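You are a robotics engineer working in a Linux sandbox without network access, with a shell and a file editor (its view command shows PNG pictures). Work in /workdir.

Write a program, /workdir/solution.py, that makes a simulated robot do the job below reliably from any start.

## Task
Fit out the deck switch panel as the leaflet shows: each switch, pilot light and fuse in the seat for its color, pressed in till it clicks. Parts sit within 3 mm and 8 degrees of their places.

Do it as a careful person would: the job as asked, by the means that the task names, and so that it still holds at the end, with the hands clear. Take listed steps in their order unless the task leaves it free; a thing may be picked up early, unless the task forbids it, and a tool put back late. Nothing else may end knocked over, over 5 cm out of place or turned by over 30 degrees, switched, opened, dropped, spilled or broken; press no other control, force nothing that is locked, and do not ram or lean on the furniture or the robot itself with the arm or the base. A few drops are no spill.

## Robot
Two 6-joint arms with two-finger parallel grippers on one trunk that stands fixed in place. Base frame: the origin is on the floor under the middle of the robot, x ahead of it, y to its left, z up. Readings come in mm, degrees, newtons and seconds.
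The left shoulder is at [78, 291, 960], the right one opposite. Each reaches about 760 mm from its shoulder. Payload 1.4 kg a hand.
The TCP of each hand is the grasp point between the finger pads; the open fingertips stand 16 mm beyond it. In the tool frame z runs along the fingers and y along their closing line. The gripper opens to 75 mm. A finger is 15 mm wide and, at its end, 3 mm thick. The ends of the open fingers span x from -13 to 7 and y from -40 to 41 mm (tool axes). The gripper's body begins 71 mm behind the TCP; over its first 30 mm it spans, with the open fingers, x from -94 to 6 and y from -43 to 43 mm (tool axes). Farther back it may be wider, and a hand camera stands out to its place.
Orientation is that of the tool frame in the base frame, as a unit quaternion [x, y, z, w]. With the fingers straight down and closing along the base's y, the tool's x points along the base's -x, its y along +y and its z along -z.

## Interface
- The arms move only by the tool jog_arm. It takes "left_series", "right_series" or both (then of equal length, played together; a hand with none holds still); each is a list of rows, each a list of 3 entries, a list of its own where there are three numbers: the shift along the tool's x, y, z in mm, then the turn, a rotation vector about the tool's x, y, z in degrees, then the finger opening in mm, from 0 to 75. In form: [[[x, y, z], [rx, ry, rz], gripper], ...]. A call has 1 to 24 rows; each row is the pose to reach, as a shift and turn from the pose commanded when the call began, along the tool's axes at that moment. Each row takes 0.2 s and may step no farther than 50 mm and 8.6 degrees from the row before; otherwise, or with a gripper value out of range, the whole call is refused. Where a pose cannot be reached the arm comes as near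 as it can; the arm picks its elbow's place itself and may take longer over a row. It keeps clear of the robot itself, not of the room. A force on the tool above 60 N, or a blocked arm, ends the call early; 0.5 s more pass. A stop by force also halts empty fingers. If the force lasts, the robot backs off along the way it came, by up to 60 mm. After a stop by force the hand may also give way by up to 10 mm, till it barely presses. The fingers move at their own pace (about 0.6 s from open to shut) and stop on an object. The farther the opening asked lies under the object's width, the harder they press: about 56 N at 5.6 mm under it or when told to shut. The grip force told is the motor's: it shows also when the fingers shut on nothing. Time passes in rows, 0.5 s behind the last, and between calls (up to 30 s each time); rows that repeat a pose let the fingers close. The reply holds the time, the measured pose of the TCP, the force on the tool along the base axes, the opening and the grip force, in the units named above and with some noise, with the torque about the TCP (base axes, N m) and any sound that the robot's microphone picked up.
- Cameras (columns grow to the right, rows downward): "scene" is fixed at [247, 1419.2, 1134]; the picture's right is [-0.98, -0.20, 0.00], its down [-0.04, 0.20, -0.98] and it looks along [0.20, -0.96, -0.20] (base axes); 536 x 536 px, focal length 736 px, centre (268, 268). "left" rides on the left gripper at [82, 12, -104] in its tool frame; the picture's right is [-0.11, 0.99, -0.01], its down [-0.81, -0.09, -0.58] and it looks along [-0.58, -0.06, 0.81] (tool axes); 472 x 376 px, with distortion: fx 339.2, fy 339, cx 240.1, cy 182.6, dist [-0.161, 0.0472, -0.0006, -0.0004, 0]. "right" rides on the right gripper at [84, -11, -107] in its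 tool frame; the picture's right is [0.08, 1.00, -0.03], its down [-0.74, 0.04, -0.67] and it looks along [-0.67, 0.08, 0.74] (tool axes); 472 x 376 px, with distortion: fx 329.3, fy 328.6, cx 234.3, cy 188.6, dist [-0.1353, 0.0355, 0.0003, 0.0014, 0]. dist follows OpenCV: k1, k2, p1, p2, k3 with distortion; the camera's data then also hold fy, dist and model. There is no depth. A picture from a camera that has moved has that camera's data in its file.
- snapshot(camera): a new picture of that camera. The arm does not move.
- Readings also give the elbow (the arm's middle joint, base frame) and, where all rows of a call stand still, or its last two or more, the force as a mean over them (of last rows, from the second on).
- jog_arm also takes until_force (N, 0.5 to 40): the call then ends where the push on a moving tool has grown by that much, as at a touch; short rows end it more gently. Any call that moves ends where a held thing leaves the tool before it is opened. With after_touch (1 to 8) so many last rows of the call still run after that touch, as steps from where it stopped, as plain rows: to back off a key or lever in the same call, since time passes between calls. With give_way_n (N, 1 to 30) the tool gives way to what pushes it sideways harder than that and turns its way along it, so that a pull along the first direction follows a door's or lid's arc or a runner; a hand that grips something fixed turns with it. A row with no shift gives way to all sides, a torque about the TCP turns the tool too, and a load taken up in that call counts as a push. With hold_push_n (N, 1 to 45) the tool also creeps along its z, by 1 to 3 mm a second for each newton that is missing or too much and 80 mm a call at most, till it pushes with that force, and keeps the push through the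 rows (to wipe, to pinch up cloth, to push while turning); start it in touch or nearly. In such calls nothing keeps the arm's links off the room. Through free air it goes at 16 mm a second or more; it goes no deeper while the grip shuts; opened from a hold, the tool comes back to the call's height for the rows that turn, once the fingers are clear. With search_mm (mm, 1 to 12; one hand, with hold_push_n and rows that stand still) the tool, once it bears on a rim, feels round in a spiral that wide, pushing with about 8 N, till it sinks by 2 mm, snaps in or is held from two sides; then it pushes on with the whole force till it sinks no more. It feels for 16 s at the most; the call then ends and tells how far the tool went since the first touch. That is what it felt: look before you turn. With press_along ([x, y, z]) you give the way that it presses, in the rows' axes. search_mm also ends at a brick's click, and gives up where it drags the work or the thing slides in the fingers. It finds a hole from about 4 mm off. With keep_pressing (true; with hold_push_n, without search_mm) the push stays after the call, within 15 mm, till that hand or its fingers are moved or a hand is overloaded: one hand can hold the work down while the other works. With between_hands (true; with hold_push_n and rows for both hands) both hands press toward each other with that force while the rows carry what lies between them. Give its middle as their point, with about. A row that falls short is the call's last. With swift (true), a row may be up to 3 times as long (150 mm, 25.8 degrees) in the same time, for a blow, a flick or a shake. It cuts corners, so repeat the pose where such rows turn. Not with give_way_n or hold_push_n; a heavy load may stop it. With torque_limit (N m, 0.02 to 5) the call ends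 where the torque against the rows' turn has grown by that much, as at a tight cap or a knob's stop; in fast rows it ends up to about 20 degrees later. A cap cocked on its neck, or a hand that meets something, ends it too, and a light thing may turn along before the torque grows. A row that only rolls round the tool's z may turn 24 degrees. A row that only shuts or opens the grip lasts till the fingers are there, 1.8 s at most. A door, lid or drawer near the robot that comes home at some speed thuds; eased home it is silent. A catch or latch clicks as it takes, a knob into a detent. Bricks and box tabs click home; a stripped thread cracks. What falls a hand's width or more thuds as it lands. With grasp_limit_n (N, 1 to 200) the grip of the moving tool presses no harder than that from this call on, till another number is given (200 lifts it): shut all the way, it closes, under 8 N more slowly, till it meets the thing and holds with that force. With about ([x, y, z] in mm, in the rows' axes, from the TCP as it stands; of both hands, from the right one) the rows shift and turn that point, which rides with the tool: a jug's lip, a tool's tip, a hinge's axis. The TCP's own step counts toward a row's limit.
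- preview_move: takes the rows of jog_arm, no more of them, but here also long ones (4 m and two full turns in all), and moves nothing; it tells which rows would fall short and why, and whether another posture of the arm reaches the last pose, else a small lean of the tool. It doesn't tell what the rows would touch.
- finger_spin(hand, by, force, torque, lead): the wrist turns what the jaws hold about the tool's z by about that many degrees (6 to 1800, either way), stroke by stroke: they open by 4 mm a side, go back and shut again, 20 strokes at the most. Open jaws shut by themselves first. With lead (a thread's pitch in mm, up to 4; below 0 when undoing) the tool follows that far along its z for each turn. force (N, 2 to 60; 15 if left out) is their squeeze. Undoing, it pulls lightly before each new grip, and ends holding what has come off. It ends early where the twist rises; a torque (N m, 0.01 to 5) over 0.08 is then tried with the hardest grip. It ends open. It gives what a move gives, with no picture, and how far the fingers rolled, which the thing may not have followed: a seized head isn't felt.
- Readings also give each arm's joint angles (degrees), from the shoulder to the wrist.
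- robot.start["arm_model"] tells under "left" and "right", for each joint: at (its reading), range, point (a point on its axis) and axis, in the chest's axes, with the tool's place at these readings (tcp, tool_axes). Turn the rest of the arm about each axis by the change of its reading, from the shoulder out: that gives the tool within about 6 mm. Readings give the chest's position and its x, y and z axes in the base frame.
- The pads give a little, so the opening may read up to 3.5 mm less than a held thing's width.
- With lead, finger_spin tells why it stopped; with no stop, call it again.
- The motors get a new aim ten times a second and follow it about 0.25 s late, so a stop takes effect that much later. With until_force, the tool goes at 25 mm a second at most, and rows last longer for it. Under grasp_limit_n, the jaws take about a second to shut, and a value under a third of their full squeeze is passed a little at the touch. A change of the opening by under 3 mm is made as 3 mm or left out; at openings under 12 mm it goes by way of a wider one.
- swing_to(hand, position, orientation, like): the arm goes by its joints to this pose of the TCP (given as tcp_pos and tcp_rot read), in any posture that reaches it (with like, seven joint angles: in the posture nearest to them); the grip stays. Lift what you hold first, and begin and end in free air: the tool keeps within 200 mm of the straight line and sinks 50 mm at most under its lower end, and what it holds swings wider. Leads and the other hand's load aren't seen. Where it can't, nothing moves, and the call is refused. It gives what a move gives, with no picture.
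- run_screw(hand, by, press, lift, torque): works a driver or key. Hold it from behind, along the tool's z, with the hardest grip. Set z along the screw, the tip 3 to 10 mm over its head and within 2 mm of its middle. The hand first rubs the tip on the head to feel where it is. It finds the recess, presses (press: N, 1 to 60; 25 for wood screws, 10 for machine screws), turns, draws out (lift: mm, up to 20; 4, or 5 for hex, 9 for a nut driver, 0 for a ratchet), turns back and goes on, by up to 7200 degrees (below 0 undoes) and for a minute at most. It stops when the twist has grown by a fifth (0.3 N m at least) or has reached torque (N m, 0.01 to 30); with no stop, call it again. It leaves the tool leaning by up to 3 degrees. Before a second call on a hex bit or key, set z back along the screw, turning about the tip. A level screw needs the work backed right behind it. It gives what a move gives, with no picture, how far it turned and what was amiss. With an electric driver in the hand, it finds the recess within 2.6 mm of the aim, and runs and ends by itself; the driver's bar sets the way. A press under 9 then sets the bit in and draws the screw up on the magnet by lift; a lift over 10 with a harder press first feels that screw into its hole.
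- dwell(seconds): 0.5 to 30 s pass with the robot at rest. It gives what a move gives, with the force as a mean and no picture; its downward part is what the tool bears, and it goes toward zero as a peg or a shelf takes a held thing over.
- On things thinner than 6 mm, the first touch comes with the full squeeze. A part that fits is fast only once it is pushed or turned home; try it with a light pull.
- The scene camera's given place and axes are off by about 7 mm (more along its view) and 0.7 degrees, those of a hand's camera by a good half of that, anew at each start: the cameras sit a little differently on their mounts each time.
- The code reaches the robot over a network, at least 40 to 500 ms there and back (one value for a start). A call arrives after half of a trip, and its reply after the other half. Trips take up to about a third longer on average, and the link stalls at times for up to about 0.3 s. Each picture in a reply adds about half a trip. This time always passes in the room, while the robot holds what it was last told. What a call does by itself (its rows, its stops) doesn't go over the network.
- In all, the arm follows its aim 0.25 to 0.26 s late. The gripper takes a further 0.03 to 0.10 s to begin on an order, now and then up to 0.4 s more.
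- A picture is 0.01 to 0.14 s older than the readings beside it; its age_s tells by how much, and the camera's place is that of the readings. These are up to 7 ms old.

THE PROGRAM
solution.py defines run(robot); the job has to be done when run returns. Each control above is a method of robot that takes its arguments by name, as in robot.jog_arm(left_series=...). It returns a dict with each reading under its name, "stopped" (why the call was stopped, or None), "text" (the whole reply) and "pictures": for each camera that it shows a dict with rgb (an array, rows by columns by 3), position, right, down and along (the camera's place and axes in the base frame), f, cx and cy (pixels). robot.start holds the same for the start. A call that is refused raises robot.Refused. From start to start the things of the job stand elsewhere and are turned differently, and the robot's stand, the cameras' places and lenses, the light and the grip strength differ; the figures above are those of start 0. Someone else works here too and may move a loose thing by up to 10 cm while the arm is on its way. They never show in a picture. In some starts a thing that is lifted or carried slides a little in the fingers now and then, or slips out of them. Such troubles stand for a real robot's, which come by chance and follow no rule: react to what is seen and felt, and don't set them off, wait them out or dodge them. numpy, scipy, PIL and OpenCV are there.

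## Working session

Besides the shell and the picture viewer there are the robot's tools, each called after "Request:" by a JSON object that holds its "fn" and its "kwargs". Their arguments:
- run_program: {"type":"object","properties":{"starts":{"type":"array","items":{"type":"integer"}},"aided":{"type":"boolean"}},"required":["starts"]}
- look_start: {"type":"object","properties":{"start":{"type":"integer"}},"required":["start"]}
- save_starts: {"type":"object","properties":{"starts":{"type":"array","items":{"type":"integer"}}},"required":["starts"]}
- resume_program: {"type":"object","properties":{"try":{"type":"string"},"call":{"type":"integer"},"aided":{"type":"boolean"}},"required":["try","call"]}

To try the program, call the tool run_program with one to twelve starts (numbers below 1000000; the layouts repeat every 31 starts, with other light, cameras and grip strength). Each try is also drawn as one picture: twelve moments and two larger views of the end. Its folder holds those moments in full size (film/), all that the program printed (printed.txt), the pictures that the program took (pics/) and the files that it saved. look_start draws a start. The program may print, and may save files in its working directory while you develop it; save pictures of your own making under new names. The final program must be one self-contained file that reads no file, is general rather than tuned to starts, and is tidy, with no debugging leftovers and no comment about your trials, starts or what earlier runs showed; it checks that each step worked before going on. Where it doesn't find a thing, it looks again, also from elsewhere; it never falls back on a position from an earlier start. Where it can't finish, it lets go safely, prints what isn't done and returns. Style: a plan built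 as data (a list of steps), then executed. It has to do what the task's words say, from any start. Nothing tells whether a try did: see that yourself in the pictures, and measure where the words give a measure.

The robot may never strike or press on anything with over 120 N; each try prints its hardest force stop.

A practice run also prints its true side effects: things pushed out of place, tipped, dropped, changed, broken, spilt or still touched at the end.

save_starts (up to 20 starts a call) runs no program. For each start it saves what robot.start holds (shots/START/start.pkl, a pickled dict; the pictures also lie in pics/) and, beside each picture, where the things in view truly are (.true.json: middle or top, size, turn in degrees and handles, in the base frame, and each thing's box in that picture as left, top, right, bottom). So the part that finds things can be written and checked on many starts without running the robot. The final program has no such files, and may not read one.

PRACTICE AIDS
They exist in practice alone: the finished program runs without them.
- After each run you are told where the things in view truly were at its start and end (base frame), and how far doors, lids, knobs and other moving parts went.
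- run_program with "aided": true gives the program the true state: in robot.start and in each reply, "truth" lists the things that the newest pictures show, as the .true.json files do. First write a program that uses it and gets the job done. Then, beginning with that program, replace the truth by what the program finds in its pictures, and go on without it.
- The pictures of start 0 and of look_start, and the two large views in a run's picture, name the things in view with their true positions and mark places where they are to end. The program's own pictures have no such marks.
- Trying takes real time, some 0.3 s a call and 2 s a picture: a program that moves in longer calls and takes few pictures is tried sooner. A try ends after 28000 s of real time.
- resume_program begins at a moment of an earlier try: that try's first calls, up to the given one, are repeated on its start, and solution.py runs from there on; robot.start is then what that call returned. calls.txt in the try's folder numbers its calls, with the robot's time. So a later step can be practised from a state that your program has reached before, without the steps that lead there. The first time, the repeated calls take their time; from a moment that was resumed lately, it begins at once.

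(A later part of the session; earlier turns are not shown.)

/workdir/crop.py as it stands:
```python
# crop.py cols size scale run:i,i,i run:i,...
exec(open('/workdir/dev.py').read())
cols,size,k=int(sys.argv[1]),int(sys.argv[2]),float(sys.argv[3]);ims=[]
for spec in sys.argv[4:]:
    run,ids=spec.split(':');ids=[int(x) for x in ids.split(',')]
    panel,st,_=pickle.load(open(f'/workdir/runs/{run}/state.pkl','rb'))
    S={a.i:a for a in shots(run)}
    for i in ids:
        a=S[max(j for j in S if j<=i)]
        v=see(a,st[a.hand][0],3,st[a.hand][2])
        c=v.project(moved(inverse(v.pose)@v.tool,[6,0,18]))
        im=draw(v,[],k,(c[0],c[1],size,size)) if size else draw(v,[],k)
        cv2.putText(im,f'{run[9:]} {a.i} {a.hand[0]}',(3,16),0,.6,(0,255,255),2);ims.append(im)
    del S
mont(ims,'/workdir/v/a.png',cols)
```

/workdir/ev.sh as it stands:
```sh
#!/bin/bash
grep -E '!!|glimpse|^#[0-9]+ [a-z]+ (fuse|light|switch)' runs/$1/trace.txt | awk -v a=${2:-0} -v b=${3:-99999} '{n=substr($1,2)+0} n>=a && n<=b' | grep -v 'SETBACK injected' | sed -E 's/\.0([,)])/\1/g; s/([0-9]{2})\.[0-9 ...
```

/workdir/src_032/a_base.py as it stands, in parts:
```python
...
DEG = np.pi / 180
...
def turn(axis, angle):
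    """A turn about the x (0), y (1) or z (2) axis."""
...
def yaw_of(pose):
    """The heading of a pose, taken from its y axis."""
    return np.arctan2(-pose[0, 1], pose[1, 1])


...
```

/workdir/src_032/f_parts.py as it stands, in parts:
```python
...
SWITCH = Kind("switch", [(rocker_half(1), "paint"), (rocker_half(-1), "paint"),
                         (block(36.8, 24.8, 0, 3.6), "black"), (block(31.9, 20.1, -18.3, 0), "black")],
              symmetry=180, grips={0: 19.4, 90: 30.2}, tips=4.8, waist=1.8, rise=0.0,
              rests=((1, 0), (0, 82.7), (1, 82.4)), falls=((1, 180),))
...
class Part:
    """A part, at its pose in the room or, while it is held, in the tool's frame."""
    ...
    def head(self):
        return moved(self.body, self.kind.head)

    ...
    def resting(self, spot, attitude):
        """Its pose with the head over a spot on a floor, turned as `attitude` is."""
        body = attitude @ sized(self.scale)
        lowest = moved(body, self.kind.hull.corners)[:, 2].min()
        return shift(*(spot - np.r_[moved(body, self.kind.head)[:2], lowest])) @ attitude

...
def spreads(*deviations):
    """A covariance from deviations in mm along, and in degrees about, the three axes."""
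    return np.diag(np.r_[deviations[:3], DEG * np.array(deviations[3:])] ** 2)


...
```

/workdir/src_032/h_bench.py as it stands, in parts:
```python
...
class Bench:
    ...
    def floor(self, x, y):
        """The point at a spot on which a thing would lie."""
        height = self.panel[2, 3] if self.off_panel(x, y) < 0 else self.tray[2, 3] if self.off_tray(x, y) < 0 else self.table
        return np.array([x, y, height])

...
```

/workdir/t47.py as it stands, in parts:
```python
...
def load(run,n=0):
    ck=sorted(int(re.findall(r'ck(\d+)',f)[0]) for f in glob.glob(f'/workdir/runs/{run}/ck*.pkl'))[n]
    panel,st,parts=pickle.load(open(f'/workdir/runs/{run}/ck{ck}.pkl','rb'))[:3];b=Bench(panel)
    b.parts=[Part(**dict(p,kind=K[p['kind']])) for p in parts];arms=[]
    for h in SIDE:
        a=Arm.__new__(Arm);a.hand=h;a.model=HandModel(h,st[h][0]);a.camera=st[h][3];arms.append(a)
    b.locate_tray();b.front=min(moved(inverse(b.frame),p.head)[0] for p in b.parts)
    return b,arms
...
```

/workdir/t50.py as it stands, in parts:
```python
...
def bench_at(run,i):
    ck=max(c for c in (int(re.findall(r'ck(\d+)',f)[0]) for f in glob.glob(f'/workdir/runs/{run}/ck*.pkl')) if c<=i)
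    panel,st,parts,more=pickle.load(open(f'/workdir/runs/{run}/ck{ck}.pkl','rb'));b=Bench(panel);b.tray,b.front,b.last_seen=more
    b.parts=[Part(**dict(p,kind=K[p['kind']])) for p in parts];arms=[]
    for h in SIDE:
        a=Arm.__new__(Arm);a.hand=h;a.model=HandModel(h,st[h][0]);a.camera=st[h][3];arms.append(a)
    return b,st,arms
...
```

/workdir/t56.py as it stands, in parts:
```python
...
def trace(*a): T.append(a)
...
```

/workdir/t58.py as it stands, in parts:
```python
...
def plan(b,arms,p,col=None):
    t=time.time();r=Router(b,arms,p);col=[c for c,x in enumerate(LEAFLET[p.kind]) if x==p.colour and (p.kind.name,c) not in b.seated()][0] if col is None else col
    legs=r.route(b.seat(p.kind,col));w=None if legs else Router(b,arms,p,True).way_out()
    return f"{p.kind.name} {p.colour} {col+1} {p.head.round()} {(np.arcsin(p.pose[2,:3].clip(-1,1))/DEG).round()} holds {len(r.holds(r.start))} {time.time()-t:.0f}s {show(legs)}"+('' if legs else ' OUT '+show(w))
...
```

```bash
cd /workdir && python crop.py 3 0 1.0 032_start142:188,202,205,208,211,214 && python - <<'E'
import pickle
L=pickle.load(open('runs/032_start142/log.pkl','rb'))
for i in range(192,200): print(i,L[i][2]['left_tcp_pos'],L[i][2]['left_gripper_width'],L[i][2]['left_joint angles'],[l for l in L[i][2]['text'].split('\n') if 'heard' in l])
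E
```

```text
192 [618.7, 151.8, 843.7] 28.1 [17.0, 44.6, 0.0, 85.0, 3.4, 99.5, 8.3] []
193 [622.8, 150.5, 840.5] 28.1 [17.0, 45.3, 0.0, 85.1, 1.5, 99.7, 8.9] []
194 [624.4, 149.8, 834.2] 28.1 [17.0, 46.4, 0.0, 84.5, 1.3, 99.7, 9.0] []
195 [624.6, 149.3, 834.1] 28.1 [17.0, 46.6, 0.0, 83.9, 2.1, 99.7, 9.0] []
196 [624.5, 147.6, 834.3] 28.1 [17.2, 46.7, 0.0, 83.6, 2.3, 99.7, 9.1] []
197 [624.1, 148.2, 834.9] 45.1 [17.2, 46.5, 0.0, 83.7, 2.4, 99.8, 9.1] []
198 [623.8, 150.0, 860.2] 45.1 [17.0, 44.0, 0.0, 82.0, 6.8, 99.7, 9.0] []
199 [601.8, 149.6, 881.5] 45.1 [17.9, 37.9, 0.0, 87.2, 8.1, 100.4, 9.2] []
```

View /workdir/v/a.png

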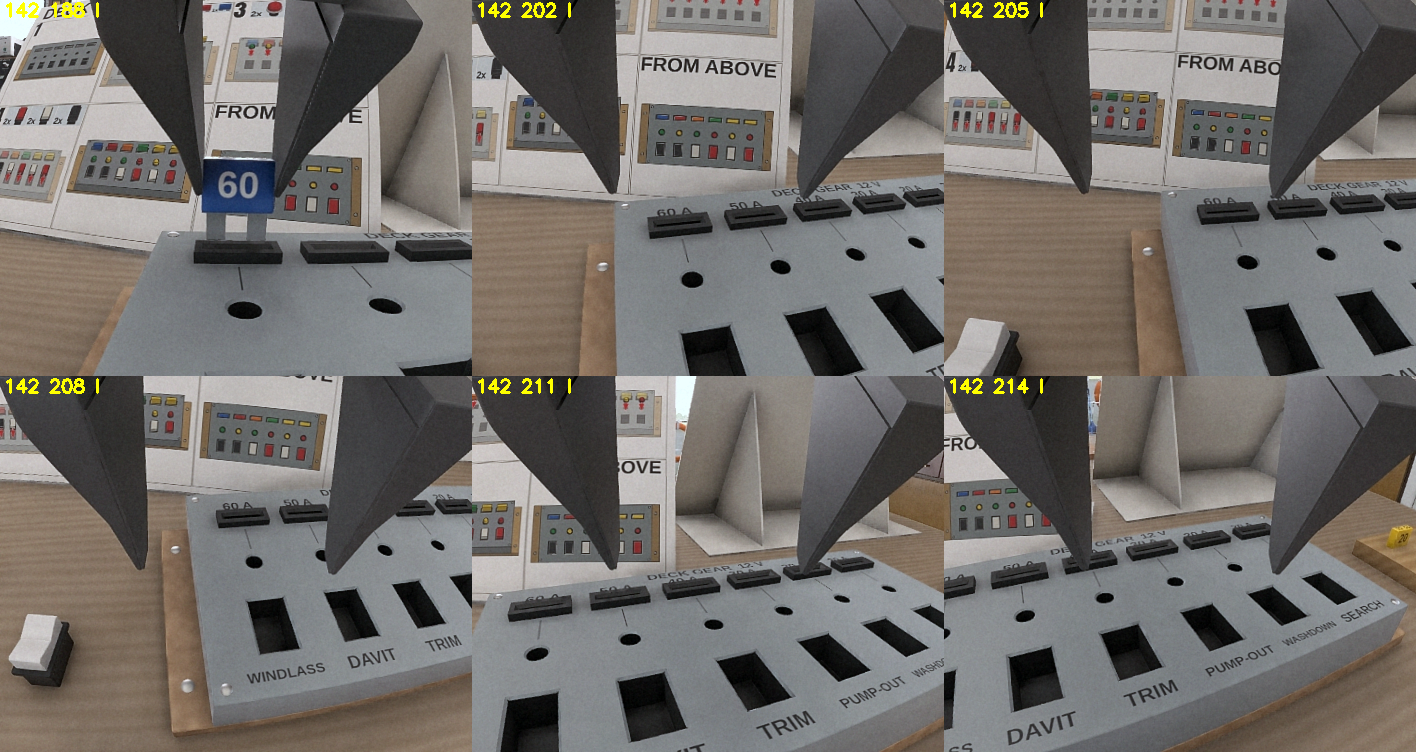

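```bash
cd /workdir && cat > t60.py <<'E'
import glob,re,sys,numpy as np
rows=[]
for d in sorted(glob.glob('runs/%s*'%sys.argv[1])):
    kind=None;last=None;hov=None
    for l in open(d+'/trace.txt'):
        m=re.match(r'#\d+ [a-z]+ (fuse|light|switch) \d.* ([lr]) w\d+ lean(-?\d+)',l.split('>')[0])
        if m: kind=m[1];lean=int(m[3]);continue
        m=re.match(r'#(\d+)\s+hover (\S+) \d+ (\S+) (\S+) (\S+)',l)
        if m: hov=[float(x) for x in m.groups()[1:]]
        m=re.match(r'#(\d+)\s+down (\S+) (\S+) (\S+)',l)
        if m: dn=[float(x) for x in m.groups()[1:]]
        m=re.match(r'#(\d+)\s+(push|stroke) (\d+) \(.*?\) (\S+) (\S+) (\S+) .*(True|False)',l)
        if m:
            if m[2]=='stroke' and m[3]=='16' and last and last[0]=='push' and hov: rows.append((kind,lean,d[-3:],int(m[1]),*last[1],*dn,hov[1]));hov=None
            last=(m[2],[float(x) for x in m.groups()[3:6]])
np.set_printoptions(precision=1,suppress=True,linewidth=200)
for k in ('fuse','light','switch'):
    R=[r for r in rows if r[0]==k];A=np.array([r[4:] for r in R])
    print(k,len(R));print(np.percentile(A,[0,2,10,50,90,98,100],axis=0).T)
    print([r[1:7] for r in R if np.hypot(r[4],r[5])>3.2])
E
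python t60.py 032; ./ev.sh 032_start143 900 99999 150 | head -50
```

```text
fuse 72
[[-1.8 -1.6 -1.1 -0.6  0.2  1.5  6. ]
 [-1.7 -1.6 -1.  -0.1  0.4  0.9  1.6]
 [ 2.5  3.2  4.   5.   5.6  6.7  6.9]
 [-1.1 -1.  -0.7  0.2  1.4  2.3  4.5]
 [-1.6 -1.2 -0.9 -0.2  0.7  1.2  1.5]
 [ 5.4  6.4  8.4 10.6 11.9 12.9 13.5]
 [-2.1 -1.6 -0.5 -0.1  0.3  0.6  0.7]]
[(44, '142', 196, 6.0, -1.7, 6.6)]
light 67
[[-3.6 -1.7 -0.8 -0.2  0.9  1.8  2.5]
 [-3.4 -1.2 -0.7 -0.1  0.6  1.4  1.8]
 [-3.3 -0.6 -0.1  0.5  1.1  3.6  5. ]
 [-1.  -0.9 -0.5  0.2  1.4  2.2  3. ]
 [-0.8 -0.8 -0.5  0.   0.9  1.4  1.9]
 [ 2.7  3.   4.2  5.8 10.4 11.6 13.3]
 [-1.3 -0.6 -0.4  0.   0.4  0.5  0.6]]
[(50, '137', 677, -3.6, -3.4, 0.8)]
switch 65
[[-1.3 -1.2 -0.7 -0.2  0.4  0.7  0.7]
 [-0.6 -0.5 -0.3  0.1  0.4  0.7  0.9]
 [ 0.5  0.5  0.8  1.3  1.7  1.8  1.9]
 [-1.1 -0.8 -0.4 -0.1  0.4  0.8  1.2]
 [-1.  -0.8 -0.4  0.   0.5  0.7  0.8]
 [ 6.5  6.9  7.7  8.9 10.7 12.7 15.8]
 [-0.7 -0.7 -0.5 -0.1  0.3  0.4  0.5]]
[]
#901 glimpse black [304 390 741] 0.7 3 [(0.7,312,362,740,-3,-4,-85,F),(0.65,306,409,753,-77,-0,13,F)]
#906 glimpse black [523 781 759] 0.76 1 [(0.96,543,822,753,-79,4,10,F),(0.92,556,822,759,-0,2,88,F)]
#908 glimpse black [607 688 759] 0.75 1 [(1.12,654,710,747,2,84,6,F),(1.06,655,712,747,-1,83,6,F)]
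#914 glimpse black [403 749 747] 0.72 3 [(0.41,436,782,752,-85,1,-4,F),(0.38,435,782,754,-83,-4,6,F)]
#924 glimpse black [282 -15 759] 0.74 3 [(0.45,276,-41,751,2,85,5,F),(0.45,284,-14,751,2,76,14,F)]
#931 glimpse black [308 -50 753] 0.73 3 [(0.88,290,-64,754,-78,1,12,F),(0.88,291,-45,747,2,83,6,F)]
#941 glimpse black [426 596 747] 0.77 3 [(1,458,587,755,-0,-11,79,F),(0.94,455,594,746,4,82,7,F)]
#948 glimpse black [302 328 759] 0.77 3 [(0.8,286,307,749,4,83,5,F),(0.79,295,310,756,-81,3,9,F)]
#957 glimpse black [283 20 759] 0.69 3 [(0.47,271,-0,751,1,86,4,F),(0.47,280,13,733,-2,11,-79,F)]
#963 glimpse black [281 137 753] 0.68 3 [(0.21,285,100,741,1,-4,-86,F),(0.2,284,106,760,3,-10,79,F)]
#969 glimpse black [290 225 747] 0.65 3 [(0.69,283,194,743,5,68,21,F),(0.67,283,199,743,2,68,22,F)]
#981 glimpse black [ 531 -108 759] 0.6 3 [(0.84,544,-68,744,-5,-9,-80,F),(0.8,544,-68,744,-5,-6,-82,F)]
#990 glimpse black [551 -66 747] 0.56 3 [(0.92,525,-72,803,1,-5,84,F),(0.91,525,-71,803,1,-6,84,F)]
#1010 glimpse black [283 -36 747] 0.76 3 [(0.56,272,-40,744,4,78,11,F),(0.56,307,-46,745,-5,82,7,F)]
#1017 glimpse black [496 -92 747] 0.59 3 [(0.94,526,-76,803,-2,8,81,F),(0.89,516,-74,794,-86,-4,-1,F)]
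#1026 glimpse black [ 281 -193 747] 0.73 3 [(0.69,285,-161,755,0,-1,89,F),(0.68,286,-188,738,-2,-7,-83,F)]
#1032 glimpse black [287 -68 759] 0.69 3 [(0.73,253,-51,755,-82,4,7,F),(0.68,300,-79,741,-1,-9,-81,F)]
#1048 glimpse black [ 264 -382 759] 0.8 3 [(0.63,255,-394,739,5,5,-83,F),(0.62,245,-390,748,-0,83,7,F)]
#1054 glimpse black [268 -78 747] 0.74 3 [(0.26,292,-45,738,6,-1,-84,F),(0.26,290,-41,752,-88,-1,1,F)]
#1061 glimpse black [ 266 -341 747] 0.71 3 [(0.59,259,-367,741,1,-2,-87,F),(0.47,261,-367,761,-1,2,88,F)]
#1070 glimpse black [ 460 -524 747] 0.75 3 [(0.79,483,-503,744,2,88,-1,F),(0.78,451,-495,745,-1,82,8,F)]
#1077 glimpse black [ 546 -490 741] 0.73 3 [(0.82,519,-499,750,-3,75,15,F),(0.82,525,-496,759,-1,-2,88,F)]
#1086 glimpse black [ 354 -516 741] 0.75 3 [(0.62,370,-549,753,-82,-5,6,F),(0.6,375,-548,747,-1,83,7,F)]
#1095 glimpse black [ 271 -246 747] 0.85 3 [(0.62,273,-275,759,-2,-5,85,F),(0.59,272,-272,760,-3,-5,84,F)]
#1102 glimpse black [ 430 -490 747] 0.83 3 [(0.84,466,-496,743,5,78,11,F),(0.83,450,-494,746,6,78,11,F)]
#1111 glimpse black [ 423 -622 747] 0.78 3 [(0.42,440,-661,751,-83,5,-4,F),(0.39,441,-662,750,-90,0,-0,F)]
#1118 glimpse black [ 555 -663 747] 0.77 3 [(0.77,609,-626,753,-86,-0,4,F),(0.74,616,-638,756,-88,-2,0,F)]
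#1125 glimpse black [ 468 -496 747] 0.74 3 [(0.88,501,-498,741,-4,82,7,F),(0.84,500,-498,741,2,75,15,F)]
#1134 glimpse black [ 314 -623 759] 0.75 3 [(0.17,340,-657,752,-74,-14,7,F),(0.15,292,-660,750,0,88,2,F)]
#1141 glimpse black [ 502 -656 753] 0.75 3 [(0.54,542,-623,752,-76,-3,14,F),(0.54,512,-613,759,11,1,79,F)]
#1148 glimpse black [ 600 -579 747] 0.73 3 [(0.71,674,-588,752,-84,0,6,F),(0.7,636,-624,754,-85,1,5,F)]
#1157 glimpse black [ 450 -577 753] 0.74 3 [(0.55,445,-620,758,-1,4,86,F),(0.52,445,-618,739,1,1,-89,F)]
#1164 glimpse black [ 384 -660 747] 0.72 3 [(0.27,411,-696,744,-2,80,10,F),(0.26,400,-697,741,-1,4,-86,F)]
#1164 !! NO ROUTE black switch 2 []
#1180 glimpse black [674 556 747] 0.74 1 [(1.29,670,575,746,0,77,13,F),(1.29,669,575,747,-0,77,13,F)]
#1184 glimpse black [656 581 747] 0.61 2 [(0.84,675,561,745,-3,85,4,F),(0.82,672,561,748,5,79,10,F)]
#1190 glimpse black [572 554 747] 0.59 3 [(0.91,585,588,745,-4,82,7,F),(0.89,608,571,739,0,-1,-89,F)]
#1202 glimpse black [464 571 747] 0.8 3 [(1.02,486,583,756,2,-8,82,F),(0.99,484,589,745,1,83,7,F)]
#1212 glimpse black [534 109 753] 0.61 3 [(1.05,539,111,786,2,1,88,T),(1,540,114,783,0,-1,89,T)]
#1221 glimpse black [323 369 759] 0.8 3 [(0.94,306,384,748,-80,-7,7,F),(0.94,306,385,748,-79,-8,8,F)]
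#1228 glimpse black [535 177 747] 0.72 3 [(0.78,533,123,786,7,3,82,T),(0.75,536,130,783,0,4,86,T)]
#1237 glimpse black [373 628 747] 0.78 3 [(0.43,398,653,752,-81,6,7,F),(0.42,400,657,752,-78,6,10,F)]
#1244 glimpse black [442 579 753] 0.76 3 [(1.06,474,584,756,1,-8,82,F),(0.95,417,584,738,5,6,-82,F)]
#1255 glimpse black [326 259 753] 0.67 3 [(0.86,305,250,745,1,-1,-88,F),(0.8,318,255,746,1,71,18,F)]
#1266 glimpse black [563 709 747] 0.74 2 [(0.86,587,762,753,-74,-12,11,F),(0.81,585,760,747,-5,79,10,F)]
#1272 glimpse black [434 636 759] 0.71 3 [(0.68,461,655,753,-75,5,14,F),(0.68,417,673,761,1,-4,86,F)]
#1286 glimpse black [296 197 741] 0.73 3 [(0.68,297,169,742,3,2,-87,F),(0.63,292,220,756,-1,-10,80,F)]
#1292 glimpse black [304 353 753] 0.67 3 [(0.65,297,339,744,3,86,2,F),(0.64,300,392,752,-82,-3,8,F)]
#1299 glimpse black [304 304 747] 0.63 3 [(0.86,301,280,758,3,-13,77,F),(0.8,301,337,740,-3,2,-86,F)]
#1308 glimpse black [321 728 747] 0.8 3 [(0.35,319,769,755,-84,-0,6,F),(0.35,318,771,753,-85,2,5,F)]
```

```bash
cd /workdir && ./ev.sh 032_start143 0 900 150 | tail -12;  grep found runs/032_start143/trace.txt | head -1| cut -c1-330; grep ' panel \[' runs/032_start143/trace.txt; python - <<'E'
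import pickle
L=pickle.load(open('runs/032_start143/log.pkl','rb'))
print([i for i in range(830,900) if L[i][0]=='snapshot'])
E
```

```text
#814 glimpse black [527 118 797] 0.44 3 [(1.09,539,111,784,0,0,90,T),(1.05,539,111,785,0,-1,89,T)]
#823 glimpse black [339 421 753] 0.47 3 [(0.85,310,410,741,-3,1,-87,F),(0.85,310,407,743,2,-1,-87,F)]
#832 glimpse black [516 577 753] 0.8 3 [(0.96,498,576,757,-6,-7,81,F),(0.94,487,588,743,-0,2,-88,F)]
#839 glimpse black [547 586 747] 0.79 3 [(0.99,529,579,757,-0,-1,89,F),(0.96,529,592,745,0,83,7,F)]
#848 glimpse black [511 641 741] 0.75 3 [(0.92,480,622,739,3,-1,-87,F),(0.92,481,623,759,-1,2,88,F)]
#848 glimpse black [741 577 747] 0.72 0 []
#858 glimpse black [303 74 747] 0.83 3 [(0.8,298,46,741,-1,-1,-88,F),(0.78,290,74,745,-2,82,8,F)]
#867 glimpse black [655 619 747] 0.75 1 [(1.25,665,613,747,-5,76,13,F),(1.19,665,625,747,4,77,13,F)]
#873 glimpse black [414 641 741] 0.75 3 [(0.59,392,663,751,-83,1,7,F),(0.59,393,677,741,1,1,-89,F)]
#875 glimpse black [633 611 759] 0.72 1 [(1.29,654,612,747,-7,75,14,F),(1.03,669,666,747,-3,82,8,F)]
#888 glimpse black [301 453 747] 0.74 3 [(0.74,305,479,755,-81,-8,3,F),(0.68,302,479,755,-80,-8,6,F)]
#895 glimpse black [284 177 759] 0.72 3 [(0.35,254,192,747,-3,80,10,F),(0.33,258,175,760,-2,0,88,F)]
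#111   found switch 7 [('black', None, 698.0, 343.0, 0.95), ('black', None, 403.0, 254.0, 0.95), ('red', 4, 609.0, 366.0, 0.92), ('red', 4, 520.0, 250.0, 0.91), ('white', None, 689.0, 237.0, 0.86), ('white', None, 416.0, 429.0, 0.71)] missing []
#94 panel [578.7  39.9 778.7  -0.1   1. ] 38 chi [2.5 4.  5.3]
[830, 832, 835, 837, 839, 842, 844, 846, 848, 852, 854, 856, 858, 861, 865, 867, 869, 871, 873, 875, 879, 882, 884, 886, 888, 891, 893, 895, 897, 899]
```

View /workdir/runs/032_start143/film.png

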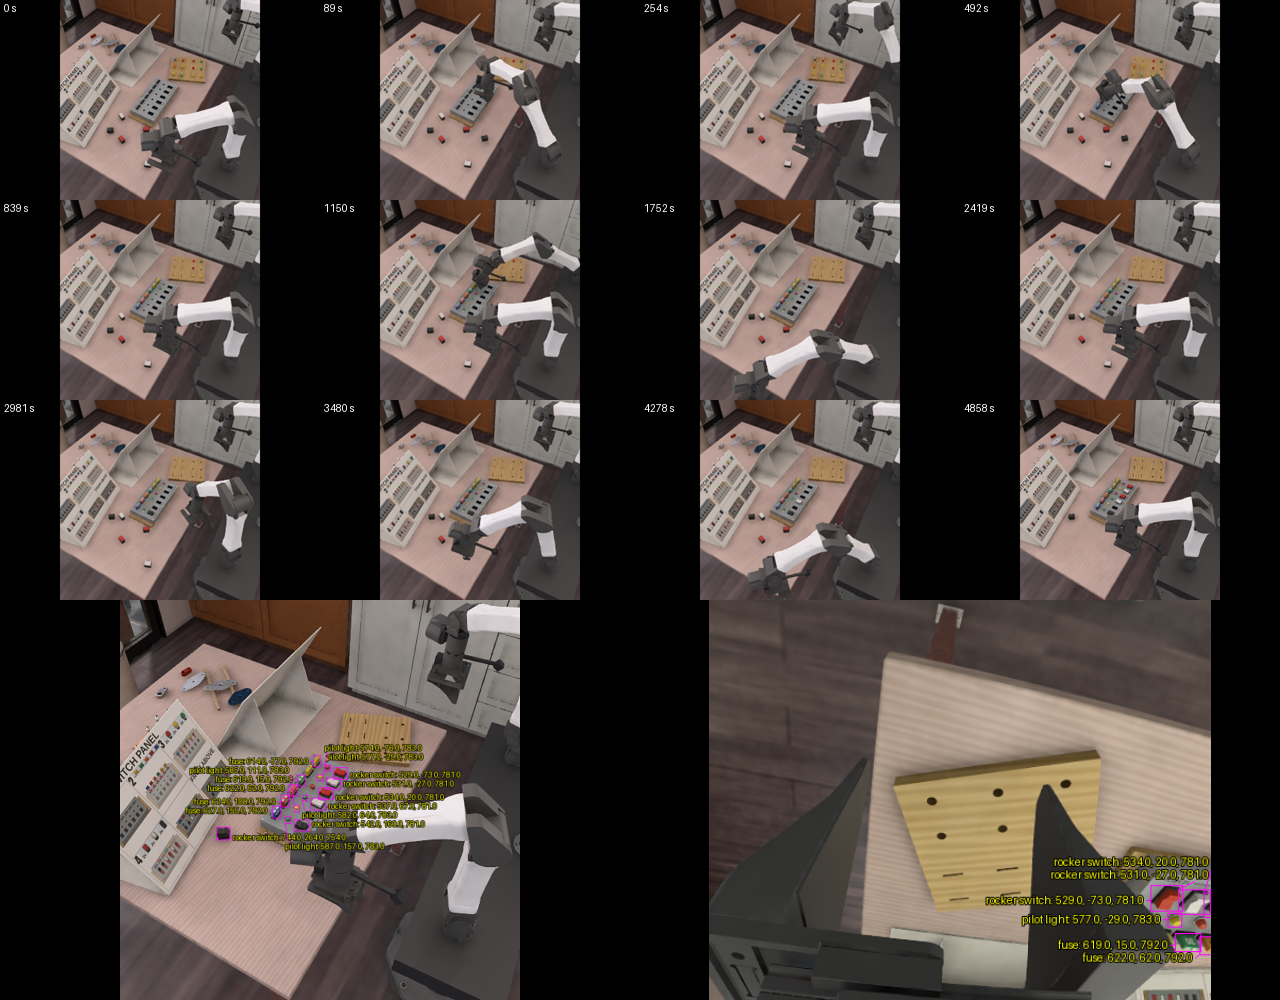

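```bash
cd /workdir && cat dev.py t58.py t59.py t50.py; python - <<'E'
import pickle
LAY=pickle.load(open('layouts.pkl','rb'))
print(type(LAY),len(LAY)); k=list(LAY)[0] if isinstance(LAY,dict) else 0
print(str(LAY[k])[:900])
E
ls shots | tr '\n' ' '; ls shots/19 shots/19/pics; python -c "
import json
d=json.load(open('/workdir/shots/19/pics/000_scene.true.json'))
print(str(d)[:600]); print(set(x.get('name') for x in (d if isinstance(d,list) else d.get('things',[]))))"
```

```text
import glob,pickle,sys,time,json
for _f in sorted(glob.glob('/workdir/src/[a-z]_*.py')): exec(compile(open(_f).read(),_f,'exec'))
from mont import mont
np.set_printoptions(precision=2,suppress=True,linewidth=200)
LAY=pickle.load(open('/workdir/layouts.pkl','rb'))
class _R:
    def __init__(s,r): s.start=r
    def snapshot(s,camera):
        p=s.start['pictures'][camera]
        if isinstance(p['rgb'],bytes): p=dict(p,rgb=cv2.imdecode(np.frombuffer(p['rgb'],np.uint8),1))
        return dict(s.start,pictures={camera:p})
    def dwell(s,seconds): return s.start
import copy
def shots(run,log='log.pkl'):
    L=pickle.load(open(glob.glob(f'/workdir/runs/{run}*/{log}')[0],'rb'));out=[];A={h:Arm(_R(L[0][2]),h) for h in SIDE}
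    for i,(n,k,r) in enumerate(L):
        for h in SIDE:
            if h+'_series' in k or k.get('hand')==h: A[h].note(r)
        if n=='snapshot' and k['camera']!='scene':
            a=copy.copy(A[k['camera']]);a.robot=_R(r);a.i=i;out.append(a)
    return out
def see(a,model=None,margin=2.,cast=1.):
    if model is not None: a.model=model if isinstance(model,HandModel) else HandModel(a.hand,model)
    a.cast=cast;return a.look(margin)
def draw(v,fits,k=2,box=None):
    im=cv2.resize(v.rgb[...,::-1].clip(0,255).astype(np.uint8),None,fx=k,fy=k,interpolation=cv2.INTER_CUBIC)
    for f in fits:
        if not hasattr(f,'debug'): continue
        rows,found,good,miss=f.debug
        for p,g in zip(v.project(moved(f.pose,rows[:,:3])),good):
            cv2.circle(im,tuple((((p+.5)*k-.5)*16).astype(int)),14,(0,255,0) if g else (255,0,255),-1,cv2.LINE_AA,4)
    if box is not None:
        c=np.array(box[:2])*k;im=cv2.getRectSubPix(im,(int(box[2]*k),int(box[3]*k)),(float(int(c[0])),float(int(c[1]))))
    return im[::-1,::-1].copy()
def trace(*a): print(*a)
def short(g): return " ".join("%.1f"%x for x in g[:3])+" | "+" ".join("%.1f"%x for x in g[3:]/DEG)
def cmdtrace(run,log='log.pkl',aim=None):
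    L=pickle.load(open(f'/workdir/runs/{run}/{log}','rb'));aim=dict(aim or {});out=[]
    for i,(n,k,r) in enumerate(L):
        if n=='swing_to':
            T=shift(*k['position']);T[:3,:3]=Rotation.from_quat(k['orientation']).as_matrix();aim[k['hand']]=T
        if n=='jog_arm':
            h='left' if 'left_series' in k else 'right';row=k[h+'_series'][-1];aim[h]=aim[h]@motion(np.r_[row[0],np.radians(row[1])])
            T=shift(*r[h+'_tcp_pos']);T[:3,:3]=Rotation.from_quat(r[h+'_tcp_rot']).as_matrix()
            out.append((i,h,len(k[h+'_series']),joint_angles(h,aim[h])[0],joint_angles(h,T)[0],T,r))
    return out
exec(open('/workdir/t56.py').read().split("\nif __name__")[0])
exec('def show'+open('exp/devtail.py').read().split('def show')[1].split('def checkpoint')[0])
def plan(b,arms,p,col=None):
    t=time.time();r=Router(b,arms,p);col=[c for c,x in enumerate(LEAFLET[p.kind]) if x==p.colour and (p.kind.name,c) not in b.seated()][0] if col is None else col
    legs=r.route(b.seat(p.kind,col));w=None if legs else Router(b,arms,p,True).way_out()
    return f"{p.kind.name} {p.colour} {col+1} {p.head.round()} {(np.arcsin(p.pose[2,:3].clip(-1,1))/DEG).round()} holds {len(r.holds(r.start))} {time.time()-t:.0f}s {show(legs)}"+('' if legs else ' OUT '+show(w))
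if __name__=='__main__':
  for run,i in (('031_start9',1441),('031_start1',667),('031_start4',1267),('031_start4',1400)):
    b,st,arms=bench_at(run,i)
    for p in b.parts:
        if p.fallen or (p.kind is SWITCH and p.head[0]>660 and i==1441): print(run,i,plan(b,arms,p))
exec(open('/workdir/t58.py').read().split("\nif __name__")[0])
def why(b,skin,tool,taken):
    pts=moved(tool,skin);m=np.clip(0.04*np.linalg.norm(skin-PAD,axis=1)-1,0,4);o=[]
    d=pts[:,2]-b.table-m
    if d.min()<0:o.append('table%.0f'%d.min())
    for n,s,p,l in [('box',PANEL_BOX,b.panel,0),('foot',PANEL_FOOT,b.panel,0),('tray',TRAY,b.tray,0)]+[(q.kind.name,q.kind.hull,q.body,1.5) for q in b.parts if q is not taken]:
        d=(moved(inverse(p),pts)@s.planes[:,:3].T+s.planes[:,3]).max(axis=1)-np.maximum(m,l)
        if d.min()<0:o.append('%s%.0f@%s'%(n,d.min(),skin[d.argmin()].astype(int)))
    return ' '.join(o)
def report(b,arms,p,every=1):
    r=Router(b,arms,p);n=0
    for a in arms:
        for g in r.grasps:
            for tool in p.pose@r.twists@g.pose:
                if abs(tool[2,1])<.55 and tool[2,2]<-.5 and a.spare(shift(z=18)@levelled(tool))>=0:
                    n+=1
                    if n%every==0: print(a.hand,'w%.0f'%g.width,g.lean,g.sets_in,'yaw%.0f'%(yaw_of(tool)/DEG),'sp%.0f'%a.spare(shift(z=18)@levelled(tool)),why(b,r.skins[a,g.width],levelled(tool),p))
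if __name__=='__main__':
  b,st,arms=bench_at('031_start9',1441);report(b,arms,[p for p in b.parts if p.head[0]>660][0],3)
  b,st,arms=bench_at('031_start1',667);report(b,arms,[p for p in b.parts if p.colour=='blue'][0],8)
exec(open('/workdir/dev.py').read())
import re
K={k.name:k for k in LEAFLET}
def bench_at(run,i):
    ck=max(c for c in (int(re.findall(r'ck(\d+)',f)[0]) for f in glob.glob(f'/workdir/runs/{run}/ck*.pkl')) if c<=i)
    panel,st,parts,more=pickle.load(open(f'/workdir/runs/{run}/ck{ck}.pkl','rb'));b=Bench(panel);b.tray,b.front,b.last_seen=more
    b.parts=[Part(**dict(p,kind=K[p['kind']])) for p in parts];arms=[]
    for h in SIDE:
        a=Arm.__new__(Arm);a.hand=h;a.model=HandModel(h,st[h][0]);a.camera=st[h][3];arms.append(a)
    return b,st,arms
if __name__=='__main__':
  ims=[]
  for spec in sys.argv[1:]:
    run,ids=spec.split(':');S={a.i:a for a in shots(run)}
    for x in ids.split(','):
        i,col=x.split('=');a=S[int(i)];b,st,_=bench_at(run,a.i)
        v=see(a,st[a.hand][0],3,st[a.hand][2]);v.screens+=b.screens(v)+b.seat_screens(v)
        h,s,val=v.hsv
        ims.append(np.vstack([im[::-1,::-1][130:330,110:370] for im in (np.uint8(v.rgb[...,::-1].clip(0,255)),np.uint8(np.dstack([v.mask('black')*255,s*200,v.mask(col)*255])))]))
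    print([t for t in a.robot.start['truth']][:2])
  mont(ims,'v/a.png',5)
<class 'dict'> 31
{'panel': (np.float64(548.0), np.float64(156.0), 6), 'sc': np.float64(1.146067415730337), 'zt': 744.0, 'F': array([[ 526.        , -294.        ],
       [ 511.98254765, -214.50307732],
       [ 497.9650953 , -135.00615464],
       [ 584.96593773, -283.60271423],
       [ 570.94848538, -204.10579156],
       [ 556.93103303, -124.60886888]]), 'L': array([[ 388.06896697, -318.39113112],
       [ 374.05151462, -238.89420844],
       [ 360.03406227, -159.39728577],
       [ 447.10295739, -307.98184583],
       [ 433.08550504, -228.48492316],
       [ 419.06805268, -148.98800048]]), 'S': array([[506., 458., -30.],
       [540., 400., -15.],
       [377., 490., -11.],
       [357., 418., -16.],
       [509., 538.,  -4.],
       [423., 328.,  17.]]), 'a': np.float64(10.0)}
0 1 10 11 12 13 14 15 16 17 18 19 2 20 21 22 23 24 25 26 27 28 29 3 30 31 32 33 34 35 36 4 5 6 62 67 7 8 9 98 shots/19:
pics
start.pkl

shots/19/pics:
000_left.json
000_left.png
000_left.true.json
000_right.json
000_right.png
000_right.true.json
000_scene.json
000_scene.png
000_scene.true.json
{'time_s': 0.0, 'things': [{'name': 'rocker switch', 'centre': [699.0, 345.0, 754.0], 'size': [25.0, 37.0, 33.0], 'yaw': 120.0, 'tilt': 0, 'foot_top_z': [738.0, 771.0], 'box': [347, 166, 366, 186]}, {'name': 'pilot light', 'centre': [417.0, -336.0, 757.0], 'size': [17.0, 17.0, 28.0], 'yaw': -165.0, 'tilt': 0, 'foot_top_z': [743.0, 771.0], 'box': [275, 437, 287, 451]}, {'name': 'fuse', 'centre': [615.0, -345.0, 761.0], 'size': [29.0, 9.0, 34.0], 'yaw': 109.0, 'tilt': 0, 'foot_top_z': [744.0, 778.0], 'box': [411, 418, 431, 444]}, {'name': 'rocker switch', 'centre': [406.0, 255.0, 754.0], 'size':
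{'fuse', 'rocker switch', 'pilot light'}
```

```bash
cd /workdir && cat > t61.py <<'E'
exec(open('/workdir/t59.py').read().split("\nif __name__")[0])
b,st,arms=bench_at('032_start143',800)
p=Part(SWITCH,'black',b.scale,doubt=spreads(1,1,1,1,1,1));p.pose=p.resting(b.floor(744,264),turn(2,30*DEG))
print([ (q.colour,q.head.round(),round(yaw_of(q.pose)/DEG)) for q in b.parts if q.kind is SWITCH])
for yaw in (30,120,75):
  for xy in ((744,264),(770,300),(790,345),(700,440)):
    p.pose=p.resting(b.floor(*xy),turn(2,yaw*DEG));print(yaw,plan(b,arms,p,1))
for k,l in LAY.items():
    S=l['S'];r=np.hypot(S[:,0]-60,S[:,1]-300);print(k,int(l['panel'][0]),int(l['panel'][1]),l['panel'][2],'max r',np.sort(r)[-3:].round(),'x',S[:,0].min(),S[:,0].max(),'y',S[:,1].min(),S[:,1].max())
E
python t61.py; grep -h -B1 -A2 "not where it was" runs/03[02]*/trace.txt | grep -E "glimpse" | cut -c1-110; for r in runs/032*; do ./ev.sh $(basename $r) | grep -B1 -A2 "not where" | grep switch | cut -c1-60 | tr '\n' '|'; echo; done
```

```text
[('red', array([609., 366., 759.]), 153), ('red', array([520., 250., 759.]), 31), ('white', array([689., 237., 759.]), 150), ('white', array([416., 429., 759.]), 18), ('black', array([540., 159., 786.]), -3)]
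30 switch black 2 [744. 264. 759.] [ 0.  0. 90.] holds 0 22s NONE OUT l w19 lean54 (398,311) tilt0 c11
30 switch black 2 [770. 300. 759.] [ 0.  0. 90.] holds 0 22s NONE OUT NONE
30 switch black 2 [790. 345. 759.] [ 0.  0. 90.] holds 0 22s NONE OUT NONE
30 switch black 2 [700. 440. 759.] [ 0.  0. 90.] holds 7 0s l w19 lean46 seat2 c9
120 switch black 2 [744. 264. 759.] [ 0.  0. 90.] holds 0 21s NONE OUT l w30 lean54 (398,311) tilt0 c11
120 switch black 2 [770. 300. 759.] [ 0.  0. 90.] holds 0 22s NONE OUT NONE
120 switch black 2 [790. 345. 759.] [ 0.  0. 90.] holds 0 22s NONE OUT NONE
120 switch black 2 [700. 440. 759.] [ 0.  0. 90.] holds 7 0s l w30 lean46 seat2 c10
75 switch black 2 [744. 264. 759.] [ 0.  0. 90.] holds 3 7s l w30 lean52 seat2 c12
75 switch black 2 [770. 300. 759.] [ 0.  0. 90.] holds 0 23s NONE OUT NONE
75 switch black 2 [790. 345. 759.] [ 0.  0. 90.] holds 0 22s NONE OUT NONE
75 switch black 2 [700. 440. 759.] [ 0.  0. 90.] holds 5 7s l w30 lean48 seat2 c10
0 548 156 6 max r [473. 490. 508.] x 357.0 540.0 y 328.0 538.0
1 554 100 -2 max r [360. 436. 510.] x 338.0 558.0 y 202.0 461.0
2 552 196 4 max r [427. 489. 511.] x 340.0 553.0 y 288.0 516.0
3 544 46 -2 max r [487. 545. 597.] x 365.0 644.0 y 248.0 467.0
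4 588 26 -6 max r [565. 565. 609.] x 412.0 669.0 y 264.0 469.0
5 540 58 0 max r [532. 546. 562.] x 335.0 606.0 y 151.0 468.0
6 556 90 0 max r [415. 459. 474.] x 349.0 526.0 y 326.0 489.0
7 552 58 -6 max r [440. 531. 550.] x 379.0 609.0 y 231.0 407.0
8 560 116 4 max r [423. 490. 496.] x 336.0 528.0 y 210.0 521.0
9 548 106 6 max r [510. 532. 611.] x 342.0 671.0 y 309.0 487.0
10 598 -94 -6 max r [544. 573. 576.] x 410.0 632.0 y 189.0 398.0
11 546 88 0 max r [411. 463. 582.] x 352.0 626.0 y 261.0 460.0
12 566 124 8 max r [415. 497. 573.] x 328.0 603.0 y 217.0 502.0
13 576 134 4 max r [464. 495. 622.] x 346.0 668.0 y 345.0 490.0
14 534 110 4 max r [472. 538. 565.] x 318.0 593.0 y 286.0 491.0
15 584 18 -4 max r [512. 571. 589.] x 469.0 649.0 y 218.0 458.0
16 578 4 -6 max r [538. 540. 548.] x 420.0 598.0 y 282.0 462.0
17 554 74 0 max r [435. 522. 554.] x 372.0 613.0 y 258.0 455.0
18 590 30 -4 max r [484. 505. 581.] x 375.0 629.0 y 211.0 434.0
19 594 26 -4 max r [554. 634. 641.] x 406.0 699.0 y 238.0 429.0
20 558 110 4 max r [509. 512. 553.] x 386.0 594.0 y 331.0 520.0
21 554 28 -6 max r [515. 529. 592.] x 388.0 651.0 y 243.0 395.0
22 510 90 0 max r [425. 516. 608.] x 336.0 642.0 y 197.0 475.0
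23 590 36 -4 max r [491. 592. 620.] x 442.0 678.0 y 234.0 443.0
24 546 122 4 max r [489. 520. 528.] x 328.0 574.0 y 329.0 539.0
25 594 60 -6 max r [476. 542. 607.] x 413.0 665.0 y 207.0 402.0
26 572 64 -2 max r [533. 586. 593.] x 387.0 651.0 y 309.0 459.0
27 574 88 -2 max r [510. 613. 634.] x 391.0 691.0 y 235.0 476.0
28 562 8 -8 max r [341. 452. 455.] x 380.0 512.0 y 192.0 421.0
29 560 132 4 max r [468. 548. 583.] x 373.0 640.0 y 354.0 464.0
30 542 104 2 max r [413. 414. 539.] x 370.0 598.0 y 229.0 498.0
#887   glimpse white [270.1 222.4 751. ] 0.7 3 [(0.8, 291.0, 222.0, 751.0, -3.0, 72.0, 18.0, False), (0.73, 28
#893   glimpse white [346.9 275.4 763.5] 0.67 3 [(1.73, 348.0, 275.0, 764.0, -0.0, 0.0, 90.0, False), (1.73, 3
#779   glimpse black [565.8 439.5 758.4] 0.91 3 [(1.91, 568.0, 440.0, 758.0, -0.0, -0.0, 90.0, False), (1.91, 
#1242   glimpse red [411.6 130.1 766.6] 0.87 3 [(1.87, 414.0, 130.0, 766.0, 0.0, 0.0, 90.0, False), (1.86, 413
#743   glimpse black [624.  180.4 747.1] 0.69 3 [(0.65, 660.0, 199.0, 791.0, -1.0, 81.0, 9.0, False), (0.63, 6
#752   glimpse black [651.4 184.4 747.1] 0.6 3 [(0.59, 651.0, 207.0, 792.0, 0.0, 81.0, 9.0, False), (0.57, 653





#869 white switch 3 [373 350 762] l w20 lean18 seat3 c4|
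#761 black switch 2 [590 491 757] l w21 lean30 seat2 c6|#779 black switch 2 [567 440 758] l w21 lean22 seat2 c5|



#1224 red switch 4 [374 211 766 ] l w19 lean24 seat4 c5|#1242 red switch 4 [413 130 766] l w19 lean24 seat4 c5|
#727 black switch 2 [698 342 758 ] l w19 lean44 seat2 c8|
```

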